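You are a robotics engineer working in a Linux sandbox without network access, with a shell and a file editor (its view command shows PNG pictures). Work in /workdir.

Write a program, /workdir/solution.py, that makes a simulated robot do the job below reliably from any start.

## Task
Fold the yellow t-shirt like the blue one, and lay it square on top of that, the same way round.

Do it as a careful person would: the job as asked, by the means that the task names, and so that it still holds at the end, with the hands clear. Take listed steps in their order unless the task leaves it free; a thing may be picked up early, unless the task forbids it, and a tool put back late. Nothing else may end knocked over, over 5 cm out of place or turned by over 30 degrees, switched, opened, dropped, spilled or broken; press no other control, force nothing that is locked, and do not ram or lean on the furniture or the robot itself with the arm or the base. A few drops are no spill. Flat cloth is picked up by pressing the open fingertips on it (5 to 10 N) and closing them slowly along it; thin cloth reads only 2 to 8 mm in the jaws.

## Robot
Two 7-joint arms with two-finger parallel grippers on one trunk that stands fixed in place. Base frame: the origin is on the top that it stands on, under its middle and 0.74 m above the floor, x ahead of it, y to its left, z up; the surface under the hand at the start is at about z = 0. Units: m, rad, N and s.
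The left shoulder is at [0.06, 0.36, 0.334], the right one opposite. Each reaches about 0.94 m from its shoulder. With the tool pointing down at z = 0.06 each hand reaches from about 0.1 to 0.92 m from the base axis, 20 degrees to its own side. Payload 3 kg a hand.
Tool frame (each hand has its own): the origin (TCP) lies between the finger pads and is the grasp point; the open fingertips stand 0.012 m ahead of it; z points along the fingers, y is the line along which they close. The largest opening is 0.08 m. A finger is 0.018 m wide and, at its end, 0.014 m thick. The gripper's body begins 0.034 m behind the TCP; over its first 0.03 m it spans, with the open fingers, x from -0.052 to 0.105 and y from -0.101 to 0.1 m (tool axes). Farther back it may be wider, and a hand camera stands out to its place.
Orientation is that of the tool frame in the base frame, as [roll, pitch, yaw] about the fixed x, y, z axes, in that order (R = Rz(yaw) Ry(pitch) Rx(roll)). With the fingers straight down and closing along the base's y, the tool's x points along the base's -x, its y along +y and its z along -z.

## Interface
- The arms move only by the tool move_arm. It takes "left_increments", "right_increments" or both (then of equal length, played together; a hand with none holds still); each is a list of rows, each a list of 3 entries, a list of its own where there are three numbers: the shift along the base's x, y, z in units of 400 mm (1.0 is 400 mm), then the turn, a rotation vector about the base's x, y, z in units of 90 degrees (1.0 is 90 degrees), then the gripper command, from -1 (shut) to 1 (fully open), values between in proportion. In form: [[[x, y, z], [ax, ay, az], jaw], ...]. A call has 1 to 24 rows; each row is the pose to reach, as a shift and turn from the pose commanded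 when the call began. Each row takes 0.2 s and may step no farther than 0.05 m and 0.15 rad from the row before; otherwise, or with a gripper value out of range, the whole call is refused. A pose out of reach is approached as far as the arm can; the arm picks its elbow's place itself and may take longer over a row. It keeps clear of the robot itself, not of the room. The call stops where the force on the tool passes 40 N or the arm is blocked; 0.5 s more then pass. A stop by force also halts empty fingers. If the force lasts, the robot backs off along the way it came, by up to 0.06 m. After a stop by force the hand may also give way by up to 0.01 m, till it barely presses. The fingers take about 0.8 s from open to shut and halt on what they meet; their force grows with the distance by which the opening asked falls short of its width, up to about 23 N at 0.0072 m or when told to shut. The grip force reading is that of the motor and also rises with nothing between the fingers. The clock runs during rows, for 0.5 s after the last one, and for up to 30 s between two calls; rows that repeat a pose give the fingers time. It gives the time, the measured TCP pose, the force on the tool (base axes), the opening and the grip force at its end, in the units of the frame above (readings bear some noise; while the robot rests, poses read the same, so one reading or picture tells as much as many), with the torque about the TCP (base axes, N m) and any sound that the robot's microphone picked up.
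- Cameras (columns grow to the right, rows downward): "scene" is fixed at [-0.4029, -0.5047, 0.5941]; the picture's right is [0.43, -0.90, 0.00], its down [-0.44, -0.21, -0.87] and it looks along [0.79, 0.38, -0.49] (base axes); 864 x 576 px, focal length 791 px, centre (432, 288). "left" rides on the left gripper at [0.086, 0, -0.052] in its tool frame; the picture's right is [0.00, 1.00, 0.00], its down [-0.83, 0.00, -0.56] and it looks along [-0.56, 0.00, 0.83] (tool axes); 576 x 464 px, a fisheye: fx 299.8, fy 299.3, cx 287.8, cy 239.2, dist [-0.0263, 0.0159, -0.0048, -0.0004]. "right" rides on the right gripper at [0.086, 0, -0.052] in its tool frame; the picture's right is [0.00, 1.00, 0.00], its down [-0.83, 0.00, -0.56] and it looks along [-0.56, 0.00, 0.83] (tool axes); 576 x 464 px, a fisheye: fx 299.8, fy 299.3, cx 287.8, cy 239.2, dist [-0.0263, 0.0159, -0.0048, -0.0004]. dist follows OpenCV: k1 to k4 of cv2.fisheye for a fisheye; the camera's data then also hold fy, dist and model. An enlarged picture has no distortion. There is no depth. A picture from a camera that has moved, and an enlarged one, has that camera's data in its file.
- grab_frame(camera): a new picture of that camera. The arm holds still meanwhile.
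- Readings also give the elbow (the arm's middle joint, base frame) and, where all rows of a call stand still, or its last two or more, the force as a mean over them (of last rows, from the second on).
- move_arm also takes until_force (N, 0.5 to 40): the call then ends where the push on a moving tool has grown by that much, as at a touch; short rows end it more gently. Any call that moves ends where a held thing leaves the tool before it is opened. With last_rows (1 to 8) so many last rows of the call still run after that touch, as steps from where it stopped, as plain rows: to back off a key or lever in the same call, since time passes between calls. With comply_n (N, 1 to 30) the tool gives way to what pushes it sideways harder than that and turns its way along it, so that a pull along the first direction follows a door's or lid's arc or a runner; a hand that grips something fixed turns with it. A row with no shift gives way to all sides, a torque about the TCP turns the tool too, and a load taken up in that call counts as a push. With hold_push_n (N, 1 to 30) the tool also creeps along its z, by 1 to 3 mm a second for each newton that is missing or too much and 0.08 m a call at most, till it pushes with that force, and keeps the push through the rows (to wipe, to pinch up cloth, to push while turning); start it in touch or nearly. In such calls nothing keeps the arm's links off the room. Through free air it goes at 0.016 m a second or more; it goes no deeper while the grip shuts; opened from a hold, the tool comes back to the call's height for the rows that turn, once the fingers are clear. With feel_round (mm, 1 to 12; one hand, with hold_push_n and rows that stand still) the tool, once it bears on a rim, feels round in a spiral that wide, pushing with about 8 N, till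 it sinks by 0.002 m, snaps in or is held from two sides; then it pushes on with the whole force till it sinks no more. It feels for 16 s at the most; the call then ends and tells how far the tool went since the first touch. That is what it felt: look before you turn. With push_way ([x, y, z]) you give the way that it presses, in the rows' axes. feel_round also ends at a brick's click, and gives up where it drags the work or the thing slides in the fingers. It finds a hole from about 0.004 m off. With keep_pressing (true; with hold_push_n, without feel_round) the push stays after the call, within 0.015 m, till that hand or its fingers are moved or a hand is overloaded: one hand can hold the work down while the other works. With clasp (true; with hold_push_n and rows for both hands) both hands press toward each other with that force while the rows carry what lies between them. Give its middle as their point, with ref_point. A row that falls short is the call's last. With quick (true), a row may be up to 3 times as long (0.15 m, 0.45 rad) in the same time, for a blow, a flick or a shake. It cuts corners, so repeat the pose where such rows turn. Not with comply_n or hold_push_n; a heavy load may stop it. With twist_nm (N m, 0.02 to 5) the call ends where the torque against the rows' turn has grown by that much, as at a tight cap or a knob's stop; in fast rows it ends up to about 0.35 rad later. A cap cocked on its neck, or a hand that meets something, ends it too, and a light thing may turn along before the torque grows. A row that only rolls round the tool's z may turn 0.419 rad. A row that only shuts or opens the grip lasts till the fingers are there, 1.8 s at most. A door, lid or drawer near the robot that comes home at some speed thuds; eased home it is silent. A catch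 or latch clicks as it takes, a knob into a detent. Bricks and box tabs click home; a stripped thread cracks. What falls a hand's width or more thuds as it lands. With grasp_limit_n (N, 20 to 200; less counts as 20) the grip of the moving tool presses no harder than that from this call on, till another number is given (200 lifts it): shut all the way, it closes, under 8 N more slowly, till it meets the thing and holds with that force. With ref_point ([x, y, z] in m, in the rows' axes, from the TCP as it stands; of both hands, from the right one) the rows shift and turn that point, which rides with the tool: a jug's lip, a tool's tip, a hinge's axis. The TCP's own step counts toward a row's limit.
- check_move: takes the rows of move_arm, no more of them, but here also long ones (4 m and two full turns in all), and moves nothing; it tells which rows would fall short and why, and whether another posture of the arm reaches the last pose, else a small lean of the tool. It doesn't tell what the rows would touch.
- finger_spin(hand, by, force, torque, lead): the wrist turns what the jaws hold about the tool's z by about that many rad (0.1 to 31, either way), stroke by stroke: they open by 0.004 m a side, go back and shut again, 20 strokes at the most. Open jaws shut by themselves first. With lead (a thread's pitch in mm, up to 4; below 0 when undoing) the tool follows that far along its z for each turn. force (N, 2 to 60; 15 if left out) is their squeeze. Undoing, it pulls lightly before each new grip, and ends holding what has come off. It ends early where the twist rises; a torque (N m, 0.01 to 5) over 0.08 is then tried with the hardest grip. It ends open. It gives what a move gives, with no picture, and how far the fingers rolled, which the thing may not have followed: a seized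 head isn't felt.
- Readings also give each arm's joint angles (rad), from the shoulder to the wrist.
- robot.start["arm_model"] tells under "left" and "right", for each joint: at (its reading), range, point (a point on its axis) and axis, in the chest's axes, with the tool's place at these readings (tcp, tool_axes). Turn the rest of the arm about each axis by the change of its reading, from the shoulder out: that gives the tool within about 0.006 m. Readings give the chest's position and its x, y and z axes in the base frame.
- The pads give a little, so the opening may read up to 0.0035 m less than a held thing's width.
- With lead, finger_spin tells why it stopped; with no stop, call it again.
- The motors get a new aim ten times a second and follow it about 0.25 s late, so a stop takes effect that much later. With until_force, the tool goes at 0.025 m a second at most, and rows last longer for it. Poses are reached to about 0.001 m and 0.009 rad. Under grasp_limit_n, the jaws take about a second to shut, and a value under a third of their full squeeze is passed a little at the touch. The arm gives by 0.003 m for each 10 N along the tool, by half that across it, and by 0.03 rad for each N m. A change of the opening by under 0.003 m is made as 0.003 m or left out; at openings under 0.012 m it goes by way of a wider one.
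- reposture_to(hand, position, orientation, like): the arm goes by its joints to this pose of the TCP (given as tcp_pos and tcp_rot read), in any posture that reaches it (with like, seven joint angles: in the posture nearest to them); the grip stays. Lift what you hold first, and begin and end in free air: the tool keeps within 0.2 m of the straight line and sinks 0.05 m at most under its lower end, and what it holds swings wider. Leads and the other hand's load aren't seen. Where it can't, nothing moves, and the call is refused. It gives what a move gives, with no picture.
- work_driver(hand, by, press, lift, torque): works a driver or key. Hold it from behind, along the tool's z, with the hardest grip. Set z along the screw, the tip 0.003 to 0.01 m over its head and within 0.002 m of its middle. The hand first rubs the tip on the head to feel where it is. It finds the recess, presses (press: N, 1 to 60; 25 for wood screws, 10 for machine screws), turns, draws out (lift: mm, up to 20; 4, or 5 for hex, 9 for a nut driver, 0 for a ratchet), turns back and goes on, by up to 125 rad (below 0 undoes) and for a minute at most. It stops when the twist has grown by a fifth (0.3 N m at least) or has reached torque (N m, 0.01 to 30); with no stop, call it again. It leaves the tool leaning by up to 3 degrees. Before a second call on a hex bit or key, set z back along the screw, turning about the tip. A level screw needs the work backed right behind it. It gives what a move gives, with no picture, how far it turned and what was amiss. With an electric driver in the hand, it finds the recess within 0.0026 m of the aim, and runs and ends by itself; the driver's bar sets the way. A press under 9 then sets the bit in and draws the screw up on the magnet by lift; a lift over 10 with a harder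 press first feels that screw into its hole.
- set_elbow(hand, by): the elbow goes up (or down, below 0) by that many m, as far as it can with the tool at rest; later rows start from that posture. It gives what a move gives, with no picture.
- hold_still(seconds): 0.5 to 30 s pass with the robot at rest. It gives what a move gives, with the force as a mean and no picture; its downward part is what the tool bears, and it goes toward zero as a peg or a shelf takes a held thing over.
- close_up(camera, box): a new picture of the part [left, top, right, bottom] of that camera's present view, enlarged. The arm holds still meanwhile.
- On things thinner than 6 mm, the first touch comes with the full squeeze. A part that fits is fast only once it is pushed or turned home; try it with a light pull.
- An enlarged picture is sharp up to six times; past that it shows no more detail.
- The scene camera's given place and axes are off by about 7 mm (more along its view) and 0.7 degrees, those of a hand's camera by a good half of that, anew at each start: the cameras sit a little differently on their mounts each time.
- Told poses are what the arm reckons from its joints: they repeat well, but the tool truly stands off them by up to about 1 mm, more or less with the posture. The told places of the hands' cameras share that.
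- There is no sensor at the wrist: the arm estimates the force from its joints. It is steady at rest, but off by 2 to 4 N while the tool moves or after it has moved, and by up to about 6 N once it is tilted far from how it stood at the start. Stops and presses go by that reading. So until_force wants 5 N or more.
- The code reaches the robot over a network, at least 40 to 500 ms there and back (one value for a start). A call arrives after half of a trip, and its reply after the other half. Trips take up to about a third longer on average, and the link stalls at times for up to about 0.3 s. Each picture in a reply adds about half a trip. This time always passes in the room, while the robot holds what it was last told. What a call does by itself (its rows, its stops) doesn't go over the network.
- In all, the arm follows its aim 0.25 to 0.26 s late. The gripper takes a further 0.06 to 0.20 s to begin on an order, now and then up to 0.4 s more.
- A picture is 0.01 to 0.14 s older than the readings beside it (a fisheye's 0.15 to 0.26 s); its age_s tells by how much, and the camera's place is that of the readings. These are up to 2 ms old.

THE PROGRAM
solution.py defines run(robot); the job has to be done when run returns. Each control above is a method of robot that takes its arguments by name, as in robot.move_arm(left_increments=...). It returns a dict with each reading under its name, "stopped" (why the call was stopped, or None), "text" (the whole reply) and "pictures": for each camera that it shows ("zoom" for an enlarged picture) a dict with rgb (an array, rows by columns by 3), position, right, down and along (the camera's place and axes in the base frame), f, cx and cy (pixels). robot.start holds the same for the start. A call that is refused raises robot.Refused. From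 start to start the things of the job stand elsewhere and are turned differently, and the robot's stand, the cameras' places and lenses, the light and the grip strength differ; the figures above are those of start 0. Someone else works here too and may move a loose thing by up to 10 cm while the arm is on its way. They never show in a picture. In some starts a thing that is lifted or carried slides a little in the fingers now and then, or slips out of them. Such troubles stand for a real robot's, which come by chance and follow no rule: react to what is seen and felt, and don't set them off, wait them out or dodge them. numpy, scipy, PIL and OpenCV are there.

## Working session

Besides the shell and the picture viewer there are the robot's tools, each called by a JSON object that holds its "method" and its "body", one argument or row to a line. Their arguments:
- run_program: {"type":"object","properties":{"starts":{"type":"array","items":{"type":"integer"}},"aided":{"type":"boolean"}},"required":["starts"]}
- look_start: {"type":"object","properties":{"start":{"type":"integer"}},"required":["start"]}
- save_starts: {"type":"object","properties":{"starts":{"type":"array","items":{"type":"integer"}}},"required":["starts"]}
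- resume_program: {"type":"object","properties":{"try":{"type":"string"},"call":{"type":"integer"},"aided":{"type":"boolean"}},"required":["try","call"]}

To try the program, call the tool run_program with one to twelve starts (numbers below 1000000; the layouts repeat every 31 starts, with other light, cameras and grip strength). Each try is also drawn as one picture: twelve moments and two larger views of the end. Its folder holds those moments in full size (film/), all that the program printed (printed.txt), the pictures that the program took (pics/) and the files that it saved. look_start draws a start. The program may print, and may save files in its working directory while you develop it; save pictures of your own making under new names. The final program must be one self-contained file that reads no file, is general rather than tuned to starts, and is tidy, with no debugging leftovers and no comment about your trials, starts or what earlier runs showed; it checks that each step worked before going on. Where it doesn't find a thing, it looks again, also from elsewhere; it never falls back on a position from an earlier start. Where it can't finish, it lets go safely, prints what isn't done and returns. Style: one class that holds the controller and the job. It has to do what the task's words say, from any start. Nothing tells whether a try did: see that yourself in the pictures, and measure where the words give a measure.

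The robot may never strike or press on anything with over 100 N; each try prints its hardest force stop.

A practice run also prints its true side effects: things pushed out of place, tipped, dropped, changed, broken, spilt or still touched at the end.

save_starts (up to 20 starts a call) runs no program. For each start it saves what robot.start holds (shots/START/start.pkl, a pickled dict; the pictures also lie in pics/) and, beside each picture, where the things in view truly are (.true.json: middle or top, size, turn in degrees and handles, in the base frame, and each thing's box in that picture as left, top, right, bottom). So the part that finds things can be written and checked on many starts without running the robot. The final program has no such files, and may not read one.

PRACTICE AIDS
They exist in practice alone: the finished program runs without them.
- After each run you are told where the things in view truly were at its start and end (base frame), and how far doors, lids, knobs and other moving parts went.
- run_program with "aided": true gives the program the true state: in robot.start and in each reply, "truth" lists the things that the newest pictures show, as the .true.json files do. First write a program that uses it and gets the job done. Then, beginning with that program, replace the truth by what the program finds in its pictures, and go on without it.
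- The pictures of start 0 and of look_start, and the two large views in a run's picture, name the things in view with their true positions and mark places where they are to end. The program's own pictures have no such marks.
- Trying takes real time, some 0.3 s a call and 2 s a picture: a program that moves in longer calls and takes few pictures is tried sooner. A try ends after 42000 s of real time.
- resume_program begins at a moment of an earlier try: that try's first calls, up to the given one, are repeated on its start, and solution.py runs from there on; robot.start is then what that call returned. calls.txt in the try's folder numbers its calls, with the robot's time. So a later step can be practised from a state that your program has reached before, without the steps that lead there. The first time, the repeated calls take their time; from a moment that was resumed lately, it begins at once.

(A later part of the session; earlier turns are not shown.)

```bash
cd /workdir && awk '$1>588 && $1<665' runs/021_start17/log.txt | cut -c1-420; echo; awk '$1>286' runs/021_start8/log.txt | cut -c1-420; head -c 1500 runs/021_start8/calls.txt; which gcc g++ cc clang tcc; python -c "import numba" ; python -c "import mujoco"; python -c "import torch"; pip list 2>/dev/null | head -30
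```

```text
 590.5  3805 <right> cross -0.041 [[0.412, -0.558, 0.013], [0.312, -0.562, 0.008], [0.378, -0.208, 0.005], [0.349, -0.206, 0.026]] neck [0.326, -0.148, 0.002] open 0.49 top 0.041 
 590.5  3806 strip box=[ 0.338 -0.36   1.666  0.416  0.171] over=0.006
 590.5  3806 half hem=[ 0.355 -0.564] length=0.418
 590.5  3808 plan cost=4.005 worst=0.004
 607.3  3831 press z=[17.7 18. ] push=[4.4 7.3]
 608.6  3839 press z=[17.5 17.9] push=[5.5 8.5]
 615.8  3896 pinched l:[ 0.255 -0.188  0.018  0.112 -0.223 -0.009] F[-1.0, 2.5, 7.1] w=0.0029 q=[1.6, 0.7, -0.3, 2.1, -0.1, 0.4, 1.6] r:[ 0.385 -0.171  0.018  3.076 -0.449  0.001] F[0.1, 1.0, 6.5] w=0.0 q=[0.8, 0.4, -0.3, 2.5, 0.5, 0.7, -3.1]
 615.8  3896 state TROUBLE fold_in_half a pinch came up empty l:[ 0.255 -0.188  0.018  0.112 -0.223 -0.009] F[-1.0, 2.5, 7.1] w=0.0029 q=[1.6, 0.7, -0.3, 2.1, -0.1, 0.4, 1.6] r:[ 0.385 -0.171  0.018  3.076 -0.449  0.001] F[0.1, 1.0, 6.5] w=0.0 q=[0.8, 0.4, -0.3, 2.5, 0.5, 0.7, -3.1]
 620.6  3935 plan cost=0.088 worst=0.0
 632.8  3952 <right> cross -0.041 [[0.414, -0.557, 0.013], [0.312, -0.562, 0.007], [0.379, -0.215, 0.005], [0.351, -0.211, 0.022]] neck [0.322, -0.16, 0.002] open 0.48 top 0.039 
 632.8  3952 strip box=[ 0.338 -0.367  1.672  0.401  0.174] over=0.007
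 632.8  3952 half hem=[ 0.356 -0.564] length=0.405
 632.8  3954 plan cost=5.444 worst=0.002
 632.8  3955   faults [(1, 'arms', 0.006), (2, 'arms', 0.015), (3, 'arms', 0.014), (7, 'arms', 0.009), (8, 'arms', 0.009), (9, 'arms', 0.008)] {'right': [[0.44, -0.24, 0.3, 0.6, 0.17, 0.49], [0.26, -0.29, 0.06, 0.08, 0.33, -0.51]], 'left': [[0.38, 0.09, 0.3, 0.2, -0.23, 0.22], [0.4, -0.29, 0.06, 0.18, 0.74, -0.06]]}
 632.8  3956   faults [(2, 'l.table', 0.017), (2, 'r.joint', 0.011), (2, 'arms', 0.013), (3, 'l.table', 0.012), (3, 'r.joint', 0.01), (3, 'arms', 0.012), (7, 'arms', 0.007), (8, 'l.table', 0.008), (8, 'arms', 0.017), (9, 'l.table', 0.007), (9, 'arms', 0.013)] {'right': [[0.44, -0.24, 0.3, 0.08, 0.04, 0.17], [0.26, -0.29, 0.06, 0.16, 0.38, -0.45]], 'left': [[0.38, 0.09, 0.3, -2.38, 0.33, -0.45], [0.4, -0.29, 0.06, -2.
 632.8  3956 plan cost=11.331 worst=0.009
 632.8  3957 plan cost=4.791 worst=0.002
 653.5  3980 press z=[18.4 18.2] push=[6.  9.9]
 660.4  4039 pinched l:[ 0.253 -0.213  0.019 -3.038  0.365  0.005] F[-1.1, 3.8, 7.4] w=0.0077 q=[1.5, 0.7, -0.2, 2.0, -0.5, 0.5, -1.3] r:[ 0.388 -0.181  0.018  3.179 -0.452  0.004] F[-0.3, 2.1, 9.3] w=0.0 q=[0.5, 0.4, -0.0, 2.5, 0.3, 0.7, -3.0]
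 660.4  4039 state TROUBLE fold_in_half a pinch came up empty l:[ 0.253 -0.213  0.019 -3.038  0.365  0.005] F[-1.1, 3.8, 7.4] w=0.0077 q=[1.5, 0.7, -0.2, 2.0, -0.5, 0.5, -1.3] r:[ 0.388 -0.181  0.018  3.179 -0.452  0.004] F[-0.3, 2.1, 9.3] w=0.0 q=[0.5, 0.4, -0.0, 2.5, 0.3, 0.7, -3.0]

 287.3  1853 <right> cross -0.025 [[0.386, -0.563, 0.017], [0.326, -0.564, 0.014], [0.358, -0.215, 0.006], [0.344, -0.21, 0.022]] neck [0.302, -0.154, 0.002] open 0.47 top 0.027 
 287.3  1854 strip box=[ 0.321 -0.364  1.736  0.421  0.163] over=0.008
 287.3  1854 half hem=[ 0.351 -0.57 ] length=0.424
 287.3  1855 plan cost=8.277 worst=0.004
 287.3  1857   faults [(1, 'l.lag', 0.016), (1, 'r.joint', 0.015), (1, 'arms', 0.013), (2, 'r.joint', 0.014), (2, 'arms', 0.026), (3, 'arms', 0.023), (4, 'arms', 0.033), (5, 'r.joint', 0.011), (5, 'arms', 0.026), (6, 'r.joint', 0.01), (6, 'arms', 0.007), (7, 'arms', 0.01), (8, 'l.table', 0.013), (8, 'r.joint', 0.009), (8, 'arms', 0.015), (9, 'l.table', 0.012), (9, 'r.joint', 0.008), (9, 'arms', 0.013)] {'right': [[0.
 287.3  1857   faults [(1, 'r.joint', 0.014), (1, 'arms', 0.012), (2, 'l.table', 0.007), (2, 'r.joint', 0.019), (2, 'arms', 0.017), (3, 'r.joint', 0.018), (3, 'arms', 0.012), (4, 'arms', 0.007), (5, 'arms', 0.006), (6, 'arms', 0.007), (7, 'arms', 0.009), (8, 'l.table', 0.015), (8, 'r.joint', 0.017), (8, 'arms', 0.047), (9, 'l.table', 0.014), (9, 'r.joint', 0.016), (9, 'arms', 0.059)] {'right': [[0.43, -0.21, 0.3, 3.9
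 287.3  1857 plan cost=32.786 worst=0.019
 287.3  1859   faults [(1, 'l.joint', 0.006), (1, 'arms', 0.01), (2, 'l.joint', 0.007), (2, 'arms', 0.007), (3, 'l.joint', 0.006), (3, 'arms', 0.009), (4, 'l.lag', 0.012), (4, 'arms', 0.017), (5, 'l.mast', 0.039), (5, 'arms', 0.007), (6, 'l.mast', 0.08), (6, 'arms', 0.009), (7, 'l.mast', 0.081), (7, 'arms', 0.01), (8, 'l.mast', 0.053), (8, 'arms', 0.009), (9, 'l.mast', 0.043), (9, 'arms', 0.008)] {'left': [[0.32, 0.0
 287.3  1859 plan cost=8.164 worst=0.004
 287.3  1860   faults [(1, 'arms', 0.007), (2, 'l.table', 0.01), (2, 'r.joint', 0.007), (2, 'arms', 0.02), (3, 'r.joint', 0.007), (3, 'arms', 0.018), (7, 'arms', 0.009), (8, 'arms', 0.011), (9, 'arms', 0.009)] {'right': [[0.43, -0.21, 0.3, 0.29, -0.03, 0.22], [0.24, -0.25, 0.06, 0.19, 0.21, -0.58]], 'left': [[0.36, 0.09, 0.31, 0.41, -0.16, 0.06], [0.35, -0.23, 0.06, 0.2, 0.86, -0.05]]}
 287.3  1860   faults [(1, 'r.joint', 0.04), (1, 'arms', 0.031), (2, 'r.joint', 0.036), (2, 'r.self', 0.021), (2, 'arms', 0.037), (3, 'r.joint', 0.018), (3, 'r.self', 0.015), (3, 'arms', 0.034), (4, 'l.joint', 0.019), (4, 'r.joint', 0.007), (4, 'r.mast', 0.011), (4, 'arms', 0.021), (5, 'l.joint', 0.012), (5, 'r.joint', 0.013), (5, 'r.mast', 0.011), (5, 'arms', 0.019), (6, 'r.joint', 0.031), (6, 'arms', 0.032), (7, 'r
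 287.3  1860 plan cost=15.765 worst=0.01
 308.9  1893 press z=[18.5 18.2] push=[ 8.7 13.6]
 309.9  1902 press z=[18.5 18.8] push=[8.5 7.2]
 311.9  1926 pinched l:[ 0.229 -0.19   0.019 -2.971  0.508  0.006] F[0.3, 2.7, 7.7] w=0.003 q=[1.6, 0.7, -0.2, 2.0, -0.7, 0.6, -0.9] r:[ 0.342 -0.169  0.019  3.227 -0.501 -0.004] F[-0.9, -0.1, 2.6] w=0.0025 q=[0.5, 0.4, 0.0, 2.6, 0.3, 0.7, -3.0]
 316.9  1985 <left> cross -0.013 [[0.313, -0.232, 0.018], [0.252, -0.233, 0.014], [0.318, -0.016, 0.109], [0.34, -0.019, 0.012]] neck [0.279, -0.017, 0.181] open 0.28 top 0.188 
 316.9  1985 hem end=-0.033 sides=[-0.066  0.1  ] width=0.161
 319.6  2010 STOP stopped in row 11 (left hand): the arm was blocked (arm near the other arm); the commanded pose is now the measured one
 319.6  2010 state TROUBLE fold_in_half stopped in row 11 (left hand): the arm was blocked (arm near the other arm); the commanded pose is now the measured one l:[ 0.218 -0.206  0.084 -2.917  0.428  0.067] F[1.6, 0.5, 0.0] w=0.003 q=[1.6, 0.5, -0.2, 2.1, -0.6, 0.6, -1.0] r:[ 0.33  -0.189  0.085  3.313 -0.602 -0.103] F[-0.7, -0.4, -4.3] w=0.0025 q=[0.4, 0.2, 0.1, 2.6, 0.3, 1.0, -3.1]
 321.9  2030 plan cost=0.098 worst=0.0
 331.4  2041 <right> cross 0.001 [[0.314, -0.232, 0.016], [0.253, -0.232, 0.009], [0.338, -0.162, 0.016], [0.365, -0.049, 0.031]] neck [0.318, -0.243, 0.019] open 0.25 top 0.057 
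 331.4  2042 plan cost=0.032 worst=0.0
 336.4  2047 strip box=[ 0.273 -0.152  1.704  0.207  0.183] over=0.009
 336.4  2047 state TROUBLE fold_in_half the shirt's sides are not folded in neatly l:[0.38  0.34  0.519 0.004 0.347 0.   ] F[-1.2, -0.6, 0.6] w=0.0787 q=[0.1, -0.5, 0.0, 2.0, 0.0, 1.9, 0.1] r:[ 0.36  -0.141  0.52   0.007  0.349  0.004] F[-0.5, -0.2, -2.1] w=0.079 q=[0.7, -0.4, -0.1, 1.9, 0.1, 1.9, 0.6]
 336.4  2047 enough
 336.4  2047 plan cost=0.028 worst=0.0
1 3.2 s move_arm
2 3.2 s grab_frame
3 3.3 s grab_frame
4 5.9 s move_arm
5 5.9 s grab_frame
6 6.0 s close_up
7 10.9 s move_arm
8 14.3 s move_arm
9 15.2 s move_arm
10 17.9 s move_arm
11 22.6 s move_arm
12 22.7 s grab_frame
13 26.3 s move_arm
14 26.4 s grab_frame
15 28.5 s move_arm
16 32.0 s move_arm
17 33.0 s move_arm
18 35.9 s move_arm
19 37.3 s move_arm
20 40.6 s move_arm
21 40.7 s grab_frame
22 43.9 s move_arm
23 44.0 s grab_frame
24 45.5 s move_arm
25 48.9 s move_arm
26 49.9 s move_arm
27 58.0 s move_arm
28 60.6 s move_arm
29 65.9 s move_arm
30 68.3 s move_arm
31 72.5 s move_arm
32 74.4 s move_arm
33 79.6 s move_arm
34 79.7 s grab_frame
35 79.8 s grab_frame
36 80.2 s grab_frame
37 80.3 s close_up
38 85.4 s move_arm
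39 90.3 s move_arm
40 93.7 s move_arm
41 94.7 s move_arm
42 95.8 s move_arm
43 96.4 s move_arm
44 97.4 s move_arm
45 98.0 s move_arm
46 105.8 s move_arm
47 109.5 s move_arm
48 113.1 s move_arm
49 113.1 s grab_frame
50 117.1 s move_arm
51 117.2 s grab_frame
52 119.0 s move_arm
53 122.5 s move_arm
54 123.4 s move_arm
55 124.4 s move_arm
56 131.8 s move_arm
57 134.3 s move_arm
58 141.2 s move_arm
59 143.0 s move_arm
60 147.1 s move_arm
61 153.4 s move_arm
62 157.2 s move_arm
63 160.9 s move_arm
64 160.9 s grab_frame
65 161.0 s grab_frame
66 163.0 s move_arm
67 165.0 s reposture_to
68 165.1 s grab_frame
69 165.2 s close_up
70 173.3 s move_arm
71 176.8 s move_arm
72 177.7 s move_arm
73 178.7 s move_arm
74 179.7 s move_arm
75 180.6 s move_arm
76 181.8 s move_arm
77 185which: no gcc in (/usr/local/sbin:/usr/local/bin:/usr/sbin:/usr/bin:/sbin:/bin)
which: no g++ in (/usr/local/sbin:/usr/local/bin:/usr/sbin:/usr/bin:/sbin:/bin)
which: no cc in (/usr/local/sbin:/usr/local/bin:/usr/sbin:/usr/bin:/sbin:/bin)
which: no clang in (/usr/local/sbin:/usr/local/bin:/usr/sbin:/usr/bin:/sbin:/bin)
which: no tcc in (/usr/local/sbin:/usr/local/bin:/usr/sbin:/usr/bin:/sbin:/bin)
Traceback (most recent call last):
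  File "<string>", line 1, in <module>
    import numba
ModuleNotFoundError: No module named 'numba'
Traceback (most recent call last):
  File "<string>", line 1, in <module>
    import torch
ModuleNotFoundError: No module named 'torch'
```

```bash
cd /workdir && cat > dev/presses.py <<'EOF'
import re,glob,sys
rows=[]
for f in sorted(glob.glob(f'/workdir/runs/{sys.argv[1]}_start*/log.txt')):
    seq=[];sp=[]
    for l in open(f):
        if ' press ' in l:
            m=re.search(r'z=\[(.*?)\] push=\[(.*?)\]',l)
            if m: seq.append((list(map(float,m[1].split())),list(map(float,m[2].split()))))
        elif 'passed its limit' in l:
            m=re.search(r'\((\w+) hand\).*at (\d+) N',l); sp.append((m[1][0],int(m[2])))
        elif 'pinched' in l or (' state ' in l and seq):
            hs=re.findall(r'([lr]):\[(.*?)\] F\[(.*?)\] w=([\d.]+) q=\[(.*?)\]',l)
            low=[h for h in hs if float(h[1].split()[2])<0.07]
            for i,h in enumerate(low):
                if not seq or i>=len(seq[0][0]): continue
                q=list(map(float,h[4].split(',')))
                rows.append((q[5],q[3],h[0],f.split('/')[-2],[s[0][i] for s in seq],[s[1][i] for s in seq],float(h[3]),[n for a,n in sp if a==h[0]], float(h[2].split(',')[2])))
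            seq=[];sp=[]
for r in sorted(rows): print(*r)
EOF
python dev/presses.py 021 | cut -c1-170
```

```text
-0.1 2.9 l 021_start28 [16.5, 16.3] [8.4, 10.0] 0.0086 [] 8.5
-0.1 2.9 r 021_start0 [13.9, 13.9, 13.4, 13.9, 13.9, 14.5, 13.2, 13.0] [-0.2, 0.5, 1.8, 1.6, 0.5, 2.2, 4.3, 3.6] 0.003 [48, 54, 58, 43] 11.5
-0.1 2.9 r 021_start0 [17.9, 18.1, 18.4] [13.0, 11.6, 8.5] 0.007 [] 6.5
-0.1 2.9 r 021_start8 [13.3, 12.3, 12.3] [1.0, 1.8, 8.7] 0.0034 [80] 0.2
0.0 2.6 l 021_start0 [18.5, 18.8] [14.4, 11.0] 0.0063 [] 11.1
0.0 2.7 r 021_start26 [14.6, 14.6] [4.8, 5.3] 0.0031 [] 3.6
0.0 2.8 r 021_start0 [18.1, 18.6] [13.2, 8.8] 0.0055 [] 6.9
-0.0 2.8 r 021_start0 [20.1, 20.1, 20.1] [5.5, 5.4, 5.4] 0.0025 [] 5.2
0.0 2.8 r 021_start26 [16.6, 16.4] [4.7, 5.8] 0.0055 [] 4.9
0.0 2.8 r 021_start26 [17.1, 17.7] [12.9, 6.3] 0.0038 [] 5.9
0.0 2.8 r 021_start28 [17.1] [9.0] 0.0082 [] 7.7
0.0 2.9 l 021_start26 [13.2, 12.9, 12.9] [-0.7, 5.7, 5.4] 0.0034 [] 6.0
-0.0 2.9 r 021_start17 [13.1, 12.4, 12.4] [-0.2, 2.8, 6.2] 0.0034 [] 4.8
-0.0 2.9 r 021_start28 [14.8, 14.6, 14.6, 14.8, 14.5, 14.4] [4.0, 4.7, 4.3, 2.8, 2.5, 5.0] 0.0082 [52] 6.1
0.1 2.6 l 021_start0 [17.4] [10.5] 0.0053 [] 10.9
0.1 2.6 l 021_start0 [17.6, 17.0, 16.5] [1.1, 2.5, 5.3] 0.0047 [] 10.5
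0.1 2.6 l 021_start0 [19.5, 17.2, 15.0, 13.7, 13.4, 13.2, 13.3, 13.4] [-0.5, -0.6, -0.5, 0.7, 4.6, 11.6, 8.1, 5.5] 0.0027 [45] 2.6
0.1 2.6 l 021_start26 [15.0, 15.0] [6.2, 6.2] 0.0031 [] 4.9
0.1 2.6 l 021_start28 [15.6] [5.7] 0.0031 [] 7.2
0.1 2.6 l 021_start28 [16.3] [9.5] 0.0074 [] 6.9
0.1 2.6 r 021_start17 [15.2, 14.9, 14.9, 14.7] [1.8, 5.1, 4.6, 8.1] 0.0076 [] 6.1
0.1 2.6 r 021_start26 [14.9] [6.6] 0.0029 [] 3.5
0.1 2.6 r 021_start28 [17.9, 18.1] [12.6, 9.4] 0.0086 [] 8.7
0.1 2.7 l 021_start26 [15.5, 15.2] [4.6, 7.5] 0.0041 [] 5.8
0.1 2.7 l 021_start26 [17.9] [8.2] 0.0067 [] 10.1
0.1 2.7 l 021_start28 [17.5] [6.0] 0.007 [] 6.3
0.1 2.7 r 021_start0 [16.0] [7.8] 0.0072 [] 8.5
0.1 2.7 r 021_start17 [15.0, 14.9, 15.1, 15.0, 15.1, 16.0, 15.6, 14.6] [3.8, 4.4, 2.7, 2.2, 4.8, 2.4, 3.1, 9.6] 0.0036 [64, 59] 7.2
0.1 2.7 r 021_start26 [18.8, 19.4] [14.8, 10.6] 0.0031 [] 7.3
0.1 2.7 r 021_start28 [15.8, 15.8] [5.7, 5.6] 0.0039 [] 7.6
0.1 2.7 r 021_start28 [16.5] [10.5] 0.0047 [] 9.2
0.1 2.7 r 021_start8 [14.8] [5.4] 0.0036 [] 3.1
0.1 2.7 r 021_start8 [14.8, 14.8] [4.2, 5.4] 0.0042 [] 5.7
0.1 2.8 r 021_start0 [22.7, 22.7, 22.7, 22.7, 22.7, 22.7, 22.7, 22.2] [5.1, 4.9, 5.0, 5.1, 5.4, 4.8, 4.8, 8.0] 0.0072 [] 3.4
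0.1 2.9 r 021_start8 [14.6, 14.8, 14.2, 13.6, 14.0] [1.3, 0.7, 2.4, 17.8, 5.5] 0.0044 [54, 40] 4.2
0.2 2.4 l 021_start28 [16.3] [8.6] 0.0086 [] 6.6
0.2 2.4 r 021_start0 [13.9, 13.8, 13.7] [1.8, 4.3, 6.5] 0.0032 [] 7.3
0.2 2.4 r 021_start0 [14.9, 14.6] [3.8, 6.4] 0.0032 [] 7.2
0.2 2.4 r 021_start26 [13.6, 12.6, 12.5] [-0.1, 2.7, 8.4] 0.0038 [] 7.3
0.2 2.5 l 021_start0 [14.2] [5.6] 0.0042 [] 6.3
0.2 2.5 l 021_start0 [15.4, 12.9, 12.0, 12.0] [0.5, 0.8, 1.8, 6.7] 0.0046 [] 8.9
0.2 2.5 l 021_start0 [23.0, 22.7, 22.6] [4.8, 5.9, 5.9] 0.0032 [] 4.8
0.2 2.5 l 021_start14 [14.3, 13.9] [2.6, 5.7] 0.0044 [] 7.5
0.2 2.5 l 021_start17 [17.3] [9.4] 0.0065 [] 11.7
0.2 2.5 l 021_start26 [15.8] [6.8] 0.0031 [] 5.7
0.2 2.5 l 021_start26 [17.2] [9.6] 0.007 [] 7.9
0.2 2.5 l 021_start28 [17.0, 17.3] [12.5, 9.1] 0.0074 [] 7.8
0.2 2.5 l 021_start28 [17.2, 17.1] [7.9, 8.9] 0.0023 [] 7.8
0.2 2.5 r 021_start0 [14.2, 14.1] [4.3, 6.0] 0.007 [] 4.2
0.2 2.5 r 021_start14 [15.9, 15.0] [0.7, 7.3] 0.0044 [] 6.0
0.2 2.5 r 021_start17 [15.1] [6.9] 0.0027 [] 3.6
0.2 2.5 r 021_start17 [15.1, 15.0, 14.9] [4.1, 4.3, 6.7] 0.004 [] 5.0
0.2 2.5 r 021_start28 [15.5, 15.0] [3.6, 9.2] 0.0035 [] 7.1
0.2 2.5 r 021_start28 [15.8, 15.8] [5.5, 5.4] 0.0043 [] 4.0
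0.2 2.5 r 021_start8 [14.7, 14.5] [4.4, 6.0] 0.0065 [] 6.1
0.2 2.6 l 021_start0 [14.4, 14.0, 14.0] [3.4, 6.2, 5.8] 0.003 [] 8.1
0.2 2.6 l 021_start28 [18.5] [8.1] 0.0035 [] 5.7
0.2 2.6 r 021_start26 [16.0] [7.7] 0.0067 [] 6.1
0.2 2.6 r 021_start26 [16.9] [9.6] 0.0029 [] 7.5
0.2 2.7 r 021_start0 [15.6, 15.7] [8.7, 8.1] 0.0034 [] 8.1
0.3 2.2 l 021_start26 [14.7, 14.4] [3.1, 5.1] 0.0048 [] 3.3
0.3 2.3 l 021_start0 [15.4, 15.4] [8.0, 8.1] 0.0046 [] 8.3
0.3 2.3 l 021_start0 [17.8, 18.0] [12.0, 10.0] 0.0086 [] 10.3
0.3 2.3 l 021_start14 [14.6, 14.3, 14.2] [1.4, 4.1, 6.1] 0.0088 [] 7.8
0.3 2.3 l 021_start17 [16.3] [7.1] 0.0061 [] 8.4
0.3 2.3 l 021_start17 [16.3] [9.5] 0.0083 [] 10.1
0.3 2.3 l 021_start17 [17.1] [10.6] 0.0086 [] 8.8
0.3 2.3 l 021_start28 [14.8, 14.7] [4.6, 6.6] 0.0039 [] 3.2
0.3 2.3 l 021_start28 [15.4, 15.2] [2.4, 5.1] 0.0039 [] 6.6
0.3 2.3 l 021_start28 [16.8] [7.2] 0.0082 [] 6.0
0.3 2.3 l 021_start28 [18.3, 18.7] [12.9, 7.2] 0.0062 [] 8.4
0.3 2.3 l 021_start8 [14.9, 14.6] [4.7, 7.9] 0.0063 [] 6.6
0.3 2.3 r 021_start14 [16.6] [9.7] 0.007 [] 9.4
0.3 2.3 r 021_start17 [14.2, 14.0, 13.8] [2.7, 4.0, 5.9] 0.004 [] 5.2
0.3 2.3 r 021_start17 [15.7] [5.8] 0.007 [] 4.7
0.3 2.3 r 021_start28 [14.2, 13.8, 13.6] [0.6, 4.4, 7.0] 0.0062 [] 8.2
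0.3 2.3 r 021_start28 [14.8, 14.7, 14.6] [2.9, 4.1, 6.8] 0.0047 [] 7.4
0.3 2.3 r 021_start28 [15.9] [6.5] 0.0086 [] 3.4
0.3 2.3 r 021_start28 [16.4] [5.6] 0.0074 [] 4.9
0.3 2.4 l 021_start0 [15.0] [7.0] 0.0087 [] 6.7
0.3 2.4 l 021_start14 [15.4] [5.3] 0.0073 [] 3.9
0.3 2.4 l 021_start17 [20.2, 20.5] [14.5, 8.9] 0.007 [] 7.6
0.3 2.4 l 021_start26 [15.6, 15.6] [6.0, 5.8] 0.0034 [] 5.7
0.3 2.4 r 021_start0 [20.4, 19.7, 19.7] [2.2, 4.7, 4.9] 0.007 [] 7.3
0.3 2.4 r 021_start26 [15.5] [5.7] 0.0034 [] 3.8
0.4 2.1 l 021_start17 [17.7, 17.5] [4.4, 5.5] 0.0029 [] 7.1
0.4 2.2 l 021_start14 [16.1] [7.1] 0.0086 [] 8.1
0.4 2.2 l 021_start26 [14.2, 13.9] [1.9, 6.5] 0.0043 [] 5.2
0.4 2.2 r 021_start14 [16.2, 16.0] [4.8, 5.7] 0.0033 [] 8.9
0.4 2.2 r 021_start17 [15.4, 15.2, 15.0] [3.4, 4.7, 6.8] 0.0076 [] 6.5
0.4 2.2 r 021_start17 [16.2] [8.8] 0.0086 [] 5.6
0.4 2.2 r 021_start17 [22.3] [4.9] 0.0088 [] 4.0
0.4 2.2 r 021_start26 [14.9, 12.4, 12.3] [-0.2, 0.2, 5.7] 0.0043 [] 6.0
0.4 2.3 r 021_start14 [16.1, 14.3, 14.0, 13.8] [-0.5, 1.0, 3.2, 5.7] 0.0062 [] 8.9
0.5 1.9 l 021_start17 [17.7, 17.7] [6.2, 6.2] 0.0079 [] 6.1
0.5 1.9 l 021_start8 [18.0] [10.9] 0.007 [] 6.9
0.5 2.0 l 021_start0 [20.9, 21.1] [11.4, 10.1] 0.007 [] 11.1
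0.5 2.0 l 021_start17 [18.4] [6.0] 0.0077 [] 7.4
0.5 2.1 r 021_start14 [16.3] [7.5] 0.0048 [] 7.3
0.6 1.7 l 021_start8 [18.9] [10.1] 0.0042 [] 11.7
0.6 1.8 l 021_start17 [15.1, 14.9, 14.9] [3.7, 5.7, 5.6] 0.0038 [] 5.2
0.6 1.8 l 021_start17 [15.1, 15.1, 15.0, 15.0] [4.2, 4.5, 6.2, 6.1] 0.0036 [] 5.1
0.6 1.8 l 021_start17 [15.5, 15.4, 15.4, 15.9, 15.4, 15.5, 15.4, 15.1] [3.9, 5.3, 5.0, 1.9, 4.6, 4.5, 2.9, 4.8] 0.0034 [] 4.4
0.6 1.8 l 021_start8 [14.9, 14.8] [3.6, 5.8] 0.0036 [] 5.0
0.6 1.8 l 021_start8 [16.0] [6.9] 0.0074 [] 7.0
0.6 2.0 l 021_start8 [18.5, 18.5] [8.7, 8.5] 0.003 [] 7.7
0.7 1.4 l 021_start8 [15.0, 14.9, 14.9] [1.7, 5.1, 5.1] 0.0036 [] 4.1
0.7 1.5 l 021_start8 [15.0, 14.8] [3.5, 5.6] 0.0023 [] 6.1
0.7 1.6 l 021_start0 [15.2, 15.3, 15.7, 15.2, 15.7, 15.8, 15.5, 15.7] [5.7, 5.3, 2.3, 4.5, 2.1, 3.1, 3.4, 3.2] 0.0034 [] 3.9
0.7 1.6 l 021_start17 [15.2] [5.1] 0.0022 [] 3.6
0.7 1.6 l 021_start17 [18.7] [9.9] 0.0022 [] 8.1
0.7 1.6 l 021_start28 [17.9, 17.9, 17.9, 17.9, 18.7, 18.0] [8.1, 8.3, 8.2, 8.1, 4.3, 7.0] 0.0039 [] 4.0
0.7 2.5 r 021_start17 [18.0, 17.9] [7.3, 8.5] 0.0 [] 6.5
0.7 2.5 r 021_start17 [18.2] [9.9] 0.0 [] 9.3
0.7 2.5 r 021_start17 [18.2, 18.6] [12.9, 7.6] 0.0 [] 7.2
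0.7 2.6 r 021_start8 [18.2, 18.8] [13.6, 7.2] 0.0025 [] 2.6
0.8 1.4 l 021_start17 [15.3, 15.3, 15.2] [4.7, 4.4, 6.1] 0.0036 [] 4.7
0.9 1.1 r 021_start26 [15.0, 14.9, 14.8] [2.8, 4.5, 5.5] 0.0034 [] 4.1
0.9 1.2 l 021_start17 [15.9, 15.6, 15.6] [2.1, 4.4, 6.0] 0.004 [] 6.2
```

```bash
cd /workdir && ls dev runs | head -120; grep -ln "hold_still" dev/*.py
```

```text
dev:
base.py
build.sh
devbase.py
dry.py
dryall.py
dryall.sh
dryearly.py
e1.py
e10.py
e11.py
e12.py
e2.py
e3.py
e4.py
e5.py
e6.py
e7.py
e8.py
e9.py
kin.py
lg.sh
m.py
mock.py
presses.py
synth.py
synth2.py
vis.py

runs:
002_start1
004_start7
005_start0
005_start1
005_start10
005_start11
005_start2
005_start3
005_start4
005_start5
005_start6
005_start7
005_start8
005_start9
006_start12
006_start13
006_start14
006_start15
006_start16
006_start17
006_start18
006_start19
006_start20
006_start21
007_start22
007_start23
007_start24
007_start25
007_start26
007_start27
007_start28
007_start29
007_start30
008_start7
009_start16
009_start17
009_start18
009_start30
009_start5
009_start9
010_start16
010_start17
011_start16
011_start17
011_start18
011_start30
011_start5
011_start9
012_start16
012_start17
012_start28
012_start30
012_start5
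012_start9
013_start16
014_start17
015_start5
016_start17
017_start17
018_start17
019_start17
020_start17
021_start0
021_start14
021_start17
021_start26
021_start28
021_start8
dev/e3.py
dev/e8.py
dev/mock.py
```

```bash
cd /workdir && cat dev/e8.py | head -60; grep -n "" runs/015_start5/log.txt | cut -c1-220 | tail -50
```

```text
class X(Dev):
    def transfer(self, collar_way, collar_up):
        pic, mask = self.look(0.015)
        self.shot('packet', self.view)
        pts = MAP[mask]
        angle = np.radians(cv2.minAreaRect(pts.astype(np.float32))[2])
        e = max((along(angle + k * np.pi / 2) for k in range(4)), key=lambda w: -w @ collar_way)
        ac = e[::-1] * [-1, 1]
        d, s = np.percentile(pts @ e, [0.5, 99.5]), np.percentile(pts @ ac, [1, 99])
        self.trace('packet', size=np.array([d[1] - d[0], s[1] - s[0]]))
        p = (d[1] - 0.018) * e + s.mean() * ac
        pile = self.pile; u = -along(pile.heading)
        end = pile.middle + (0.107 - 0.04) * u
        hand = min(HANDS, key=lambda h: self.reach(h, p) + self.reach(h, end) + self.reach(h, end - 0.2 * u))
        turn = wrap(heading(u) - heading(e if collar_up else -e))
        way = [(*(p - 0.1 * e), 0.14, 0), (*(p - 0.17 * e), 0.27, 0), (*(end - 0.21 * u), 0.29, turn), (*(end - 0.21 * u), 0.245, turn), (*(end - 0.16 * u), 0.215, turn), (*(end - 0.03 * u), 0.085, turn), (*end, 0.066, turn)]
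        o = OTHER[hand]
        self.go({o: [self.at(o, (0.3, np.clip(SIDE[o] * 0.62, self.table[1] + .15, self.table[2] - .15)), 0.5)]}, [LOOSE])
        route = self.take({hand: Grip(p, e, 0.05, 0.005)}, {hand: way}, [HOLDING] * 7)
        self.set_down(route)
        self.shirt_at = pile.middle
        self.look(0.055); self.shot('final', self.view)

    def half_single(self, down):
        _, mask = self.look(0.008)
        points = MAP[mask]
        angle = np.radians(cv2.minAreaRect(points.astype(np.float32))[2])
        out = max((along(angle + k * np.pi / 2) for k in range(4)), key=lambda way: way @ down)
        across = out[::-1] * [-1, 1]
        depth, side = points @ out, points @ across
        last, first = np.percentile(depth, [0.3, 99.7])
        edges = np.percentile(side[np.abs(depth - first + 0.04) < 0.02], [1, 99])
        ends = np.percentile(side[np.abs(depth - last - 0.06) < 0.02], [1, 99])
        fold = (first + last) / 2 + 0.005
        h = HANDS[int(points.mean(0)[1] < 0)]
        grip = Grip((first - 0.012) * out + edges.mean() * across, out, 0.04, 0.001)
        radius = first - 0.012 - 0.02 - fold
        way = [(*((fold + c * radius) * out + (edges.mean() + (1 - c) / 2 * (ends.mean() - edges.mean())) * across), 0.025 + s * radius, 0.0)
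               for c, s in ((0.55, 0.6), (0.0, 0.9), (-0.55, 0.58), (-0.9, 0.2), (-1.03, 0.02))]
        self.trace('half1', length=first - last, edges=edges, ends=ends, points=[grip.place])
        route = self.take({h: grip}, {h: way}, [HOLDING] * 5)
        self.follow({h: route[h][:3]}, 0.03); self.trace('hanging'); self.follow({h: route[h][3:]}, 0.03)
        self.let_fall([h], -out)
        self.shirt_at = (fold - 0.1) * out + ends.mean() * across
        return -out, False

    def press_test(self):
        self.survey()
        for h, place in (('right', (0.33, -0.52)), ('right', (0.47, -0.41)), ('left', (0.4, -0.4 + 0.1)), ('right', (0.4, 0.03))):
            self.go({h: [self.between(h, self.pose[h], self.at(h, place, 0.1, 0.0)), self.at(h, place, 0.1, 0.0), self.at(h, place, 0.02, 0.0, opening=0.04)]}, [LOOSE, LOOSE, PINCHING])
            idle = self.state[h + '_ft_force'][2]
            self.trace('state')
            base = self.pose[h].copy()
            for z in (0.0135, 0.012, 0.011, 0.010, 0.009):
                p = base.copy(); p[2] = z
                self.send({h: p[None]})
                seq = [(round(self.pose[h][2] * 1000, 1), round(self.state[h + '_ft_force'][2] - idle, 1))]
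                for _ in range(4):
14: 189.8     6 plan cost=0.08 worst=0.0
15: 196.9    18 press z=[15.6 15.5] push=[ 3.3 -0.9]
16: 197.6    23 press z=[14.9 14.4] push=[6.4 3.5]
17: 198.4    28 press z=[14.9 14.3] push=[6.1 4.7]
18: 199.1    33 press z=[14.9 14.3] push=[6.3 6.3]
19: 201.4    52 pinched l:[ 0.411 -0.158  0.015 -1.444  0.002  0.004] F[0.4, 0.4, 4.0] w=0.0029 q=[0.7, 0.8, 0.3, 1.9, -0.4, 0.6, -0.2] r:[ 0.475 -0.49   0.014  1.697 -0.002 -0.001] F[3.1, -0.2, 9.3] w=0.0023 q=[-0.2, 0.
20: 204.9    79 plan cost=0.06 worst=0.0
21: 209.0    89 <right> [[0.269, -0.194, 0.01], [0.376, -0.145, 0.011], [0.499, -0.469, 0.008], [0.395, -0.491, 0.014]] neck [0.355, -0.575, 0.002] open 0.57 top 0.032 
22: 209.0    89 look
23: 209.0    89 over over=0.051
24: 209.0    89 tuck
25: 209.0    89 plan cost=0.064 worst=0.0
26: 214.8   101 press z=[16.] push=[-1.1]
27: 215.5   106 press z=[14.5] push=[2.2]
28: 216.3   110 press z=[14.] push=[7.3]
29: 222.9   152 pinched l:[ 0.38   0.34   0.521  0.002  0.349 -0.   ] F[-0.3, 1.3, -0.5] w=0.0799 q=[0.1, -0.5, -0.0, 2.0, 0.0, 1.9, 0.1] r:[ 0.474 -0.464  0.014  1.7    0.002 -0.002] F[1.4, -1.5, 7.6] w=0.005 q=[-0.2, 0
30: 232.3   226 plan cost=0.05 worst=0.0
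31: 236.4   230 <right> [[0.269, -0.194, 0.01], [0.377, -0.147, 0.013], [0.368, -0.481, 0.025], [0.385, -0.497, 0.007]] neck [0.343, -0.579, 0.002] open 0.54 top 0.037 
32: 236.4   230 look
33: 236.4   230 over over=0.005
34: 236.4   230 plan cost=0.02 worst=0.0
35: 238.6   233 <right> [[0.269, -0.194, 0.01], [0.377, -0.147, 0.013], [0.368, -0.481, 0.025], [0.385, -0.497, 0.007]] neck [0.343, -0.579, 0.002] open 0.54 top 0.037 
36: 238.6   233 look
37: 238.6   233 half1 length=0.418 edges=[-0.392 -0.2  ] ends=[-0.373 -0.2  ]
38: 238.6   234 plan cost=0.436 worst=0.001
39: 247.6   244 press z=[16.1] push=[1.3]
40: 248.3   250 press z=[14.9] push=[4.1]
41: 249.1   255 press z=[14.8] push=[3.7]
42: 250.2   264 STOP stopped in row 1 (right hand): the force on the tool passed its limit at 48 N (the readings are from after the stop); the commanded pose is 
43: 250.2   264 press z=[14.6] push=[4.2]
44: 250.9   269 press z=[14.4] push=[6.1]
45: 252.7   282 pinched l:[ 0.38   0.341  0.52   0.002  0.349 -0.   ] F[0.9, -0.4, 1.7] w=0.0799 q=[0.1, -0.5, -0.0, 2.0, 0.0, 1.9, 0.1] r:[ 0.319 -0.194  0.015  3.248 -0.091  0.009] F[-1.3, -0.2, 8.5] w=0.0037 q=[0.4, 0
46: 255.9   307 <scene> [[0.32, -0.441, 0.105], [0.342, -0.421, 0.096], [0.369, -0.481, 0.025], [0.385, -0.497, 0.007]] neck [0.344, -0.579, 0.002] open 0.29 top 0.13 
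47: 255.9   307 hanging l:[ 0.38   0.341  0.52   0.002  0.349 -0.   ] F[0.8, 1.7, 1.5] w=0.0799 q=[0.1, -0.5, -0.0, 2.0, 0.0, 1.9, 0.1] r:[ 0.337 -0.463  0.124  3.245 -0.213 -0.023] F[-0.1, -2.1, -0.9] w=0.0037 q=[-0.1, 
48: 259.7   337 plan cost=0.069 worst=0.0
49: 268.6   345 <right> [[0.329, -0.529, 0.023], [0.353, -0.517, 0.038], [0.369, -0.499, 0.016], [0.389, -0.506, 0.005]] neck [0.345, -0.584, 0.002] open 0.28 top 0.058 
50: 268.6   345 look
51: 268.6   345 packet size=[0.211 0.19 ]
52: 268.6   345 plan cost=0.02 worst=0.0
53: 270.4   347 plan cost=2.439 worst=0.002
54: 275.5   361 press z=[21.9] push=[-1.2]
55: 276.3   369 press z=[19.4] push=[0.8]
56: 277.0   376 press z=[18.6] push=[4.6]
57: 277.8   382 press z=[18.4] push=[5.3]
58: 279.6   403 pinched l:[ 0.3    0.526  0.5    0.005  0.024 -0.002] F[0.2, -0.5, 2.4] w=0.0799 q=[-0.1, -0.9, -0.3, 2.3, -0.2, 1.7, -0.3] r:[ 0.342 -0.418  0.019  0.051  0.199 -0.011] F[-1.7, -1.6, 8.1] w=0.007 q=[-0.2
59: 286.8   478 <scene> [[0.167, 0.234, 0.07], [0.221, 0.295, 0.095], [0.13, 0.273, 0.074], [0.199, 0.289, 0.192]] neck [0.193, 0.271, 0.108] open 0.11 top 0.301 
60: 286.8   478 hanging l:[ 0.3    0.526  0.5    0.005  0.024 -0.002] F[0.1, -0.1, 1.2] w=0.0799 q=[-0.1, -0.9, -0.3, 2.3, -0.2, 1.7, -0.3] r:[ 0.166  0.259  0.29   1.647 -0.333  0.671] F[0.0, -1.9, -2.7] w=0.006 q=[0.7,
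61: 291.8   535 plan cost=0.068 worst=0.0
62: 295.9   548 <left> [[0.178, 0.21, 0.044], [0.24, 0.321, 0.043], [0.179, 0.28, 0.051], [0.297, 0.293, 0.049]] neck [0.238, 0.292, 0.06] open 0.23 top 0.104 
63: 295.9   548 look
```

```bash
cd /workdir && sed -n 60,90p dev/e8.py; grep -l "press_test\|seq" runs/*/solution.py | head; grep -h "seq\|bare" runs/01[456]*/log.txt | cut -c1-200 | head -30; head -20 runs/014_start17/log.txt | cut -c1-200
```

```text
                for _ in range(4):
                    self.read(self.robot.hold_still(seconds=0.5))
                    seq.append((round(self.pose[h][2] * 1000, 1), round(self.state[h + '_ft_force'][2] - idle, 1)))
                self.trace('z', z, [(float(a), float(b)) for a, b in seq])
            self.park()

    def job(self):
        if self.state['time'] < 1:
            return self.press_test()
        self.survey()
        picture, mask = self.look()
        lie = self.fit_shirt(mask)
        self.trace('lie', shape=lie.shape, lines=[lie.collar + self.shirt_corners(lie.shape) @ lie.frame])
        top, down, out = self.fold_far_side(lie, mask)
        for _ in range(3):
            _, mask = self.look(0.006)
            over = np.percentile((MAP[mask] - top) @ out, 99.8)
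            self.trace('over', over=over, lines=[[top, top + 0.4 * down]])
            if over < 0.016:
                break
            self.tuck(mask, top, out)
        self.transfer(*(self.fold_in_half(down) if self.S == 17 else self.half_single(down)))


def run(robot):
    x = X(robot)
    try:
        x.job()
    except Trouble as e:
        x.trace('state', 'TROUBLE', e)
        print('trouble', e)
runs/013_start16/solution.py
runs/014_start17/solution.py
runs/015_start5/solution.py
 197.8     0 plan cost=0.02 worst=0.0
 199.8     3 <left> [[0.256, -0.17, 0.005], [0.433, -0.166, 0.004], [0.529, -0.473, -0.056], [0.406, -0.472, 0.012]] neck [0.352, -0.583, 0.002] open 0.68 top 0.026 
 199.8     4 <right> [[0.256, -0.17, 0.005], [0.433, -0.166, 0.004], [0.529, -0.473, -0.056], [0.406, -0.472, 0.012]] neck [0.352, -0.583, 0.002] open 0.68 top 0.026 
 199.8     4 floor match=0.6679999828338623
 199.8     4 pile ends=[0.008 0.023]
 199.8     4 pile ends=[0.007 0.022]
 199.8     4 survey table=[ 0.51  -0.73   0.662] walls=[-0.215  1.    -0.75   0.682] pile=Pile(middle=array([0.314, 0.306]), heading=np.float64(-2.9656531798606345), length=0.21266551315784454, width=
 199.8     4 plan cost=0.02 worst=0.0
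 203.2     8 <right> [[0.256, -0.17, 0.005], [0.433, -0.166, 0.004], [0.529, -0.473, -0.056], [0.406, -0.472, 0.012]] neck [0.352, -0.583, 0.002] open 0.68 top 0.026 
 203.2     8 look
 203.2     9 fits costs=[np.float64(1.92), np.float64(0.66)]
 203.2     9 lie shape=[ 0.08   0.124  0.139  0.118  0.421  0.43  -0.122  0.505]
 203.2     9 fold
 203.2     9 plan cost=0.08 worst=0.0
 211.5    30 press z=[16.  16.2] push=[2.8 1.8]
 212.6    40 press z=[15.3 15.6] push=[4.6 4.3]
 213.6    48 press z=[15.2 15.4] push=[5.3 6.7]
 216.3    73 pinched l:[ 0.439 -0.183  0.015 -1.465  0.     0.006] F[1.1, 0.4, 4.1] w=0.0023 q=[0.7, 0.8, 0.3, 1.7, -0.4, 0.6, -0.3] r:[ 0.472 -0.515  0.015  1.688  0.005 -0.006] F[1.3, -0.7, 3.7] w=0
 220.6   111 plan cost=0.06 worst=0.0
 225.1   117 <right> [[0.251, -0.173, 0.005], [0.404, -0.175, 0.009], [0.5, -0.514, 0.004], [0.404, -0.472, 0.011]] neck [0.358, -0.583, 0.002] open 0.57 top 0.029 
```

```bash
cd /workdir && cut -c1-260 runs/013_start16/log.txt | grep -v "plan\|<"
```

```text
   3.0     3 floor match=0.8100000023841858
   3.0     3 pile ends=[0.022 0.008]
   3.0     4 pile ends=[0.016 0.005]
   3.0     4 survey table=[ 0.51  -0.726  0.67 ] walls=[-0.215  1.    -0.746  0.69 ] pile=Pile(middle=array([0.318, 0.322]), heading=np.float64(-3.141592653589793), length=0.21199999749660492, width=0.17599999904632568) shirt=[ 0.24  -0.124]
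   7.8     6 state l:[0.38  0.34  0.52  0.    0.351 0.001] F[0.2, 0.0, -2.6] w=0.08 q=[0.2, -0.5, -0.1, 2.0, -0.0, 1.9, 0.1] r:[ 0.33  -0.519  0.02   0.003  0.077 -0.004] F[-0.1, 1.0, 0.8] w=0.04 q=[-0.3, 0.3, -0.2, 2.9, 0.1, 0.1, -0.6]
  13.7     9 z 0.0135 [(13.6, 1.7), (13.6, 1.6), (13.6, 1.5), (13.6, 1.7), (13.6, 1.5)]
  19.6    12 z 0.012 [(12.8, 5.0), (12.8, 5.3), (12.8, 5.3), (12.8, 5.2), (12.8, 5.3)]
  25.5    16 z 0.011 [(12.7, 10.0), (12.7, 10.5), (12.7, 10.8), (12.7, 10.7), (12.7, 10.6)]
  31.4    19 z 0.01 [(12.8, 17.9), (12.8, 18.3), (12.8, 18.4), (12.8, 18.5), (12.8, 18.6)]
  37.3    24 z 0.009 [(12.7, 27.5), (12.7, 27.9), (12.7, 27.9), (12.7, 27.8), (12.7, 27.9)]
  44.4    28 state l:[ 0.381  0.34   0.52  -0.     0.351  0.   ] F[1.4, 0.5, 0.0] w=0.08 q=[0.3, -0.5, -0.1, 2.0, -0.0, 1.9, 0.1] r:[ 0.47  -0.41   0.021 -0.008  0.002  0.004] F[0.5, -0.1, 1.3] w=0.04 q=[-0.0, 0.4, -0.1, 2.6, 0.2, 0.1, -0.2]
  50.2    32 z 0.0135 [(13.0, -1.3), (13.1, -1.1), (13.1, -1.2), (13.1, -1.1), (13.1, -1.1)]
  56.3    35 z 0.012 [(12.3, 0.1), (12.3, 0.5), (12.3, 0.5), (12.3, 0.4), (12.3, 0.4)]
  62.2    39 z 0.011 [(12.5, 4.9), (12.5, 4.3), (12.5, 4.3), (12.5, 4.2), (12.5, 4.2)]
  68.1    44 z 0.01 [(12.2, 11.0), (12.2, 11.5), (12.2, 11.3), (12.2, 11.2), (12.2, 11.3)]
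  74.0    49 z 0.009 [(12.2, 19.9), (12.2, 19.8), (12.2, 19.8), (12.2, 19.8), (12.2, 19.7)]
  82.3    54 state l:[ 0.4   -0.301  0.021 -0.001  0.    -0.006] F[0.9, 0.8, -0.8] w=0.0395 q=[0.9, 1.1, 0.3, 1.3, -0.3, 0.9, 1.2] r:[ 0.38  -0.34   0.512  0.     0.347  0.009] F[-2.1, 1.7, -0.2] w=0.08 q=[0.1, -0.5, -0.0, 2.1, 0.0, 1.9, 0.1]
  88.2    58 z 0.0135 [(13.0, 1.5), (12.9, 1.0), (12.9, 1.1), (12.9, 1.1), (12.9, 1.0)]
  94.2    61 z 0.012 [(12.6, 1.9), (12.5, 2.4), (12.5, 2.6), (12.5, 2.6), (12.5, 2.5)]
 100.0    65 z 0.011 [(12.4, 5.7), (12.4, 5.5), (12.4, 5.5), (12.4, 5.6), (12.4, 5.5)]
 105.9    70 z 0.01 [(12.4, 9.2), (12.4, 9.1), (12.4, 9.1), (12.4, 9.1), (12.4, 9.1)]
 111.8    75 z 0.009 [(12.4, 15.9), (12.4, 15.9), (12.4, 15.9), (12.4, 16.0), (12.4, 16.0)]
 120.6    82 state l:[ 0.381  0.341  0.512  0.001  0.347 -0.012] F[-0.3, -0.4, -0.8] w=0.0775 q=[0.2, -0.5, -0.1, 2.1, -0.0, 1.9, 0.1] r:[ 0.4    0.03   0.021 -0.     0.007 -0.006] F[0.4, 0.6, 0.1] w=0.04 q=[0.5, 0.6, 0.3, 2.3, -0.4, 0.4, 1.1]
 126.5    86 z 0.0135 [(12.7, -0.2), (12.6, 0.1), (12.6, 0.3), (12.6, 0.2), (12.6, 0.1)]
 132.4    90 z 0.012 [(12.6, 0.1), (12.6, 0.0), (12.6, 0.0), (12.6, 0.0), (12.6, -0.1)]
 138.4    93 z 0.011 [(12.5, 5.3), (12.5, 5.3), (12.5, 5.1), (12.5, 5.2), (12.5, 5.3)]
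 144.3    97 z 0.01 [(12.5, 11.0), (12.5, 11.1), (12.5, 11.0), (12.5, 11.2), (12.5, 11.2)]
 150.3   101 z 0.009 [(12.6, 21.9), (12.5, 21.6), (12.5, 21.4), (12.5, 21.5), (12.5, 21.4)]
```

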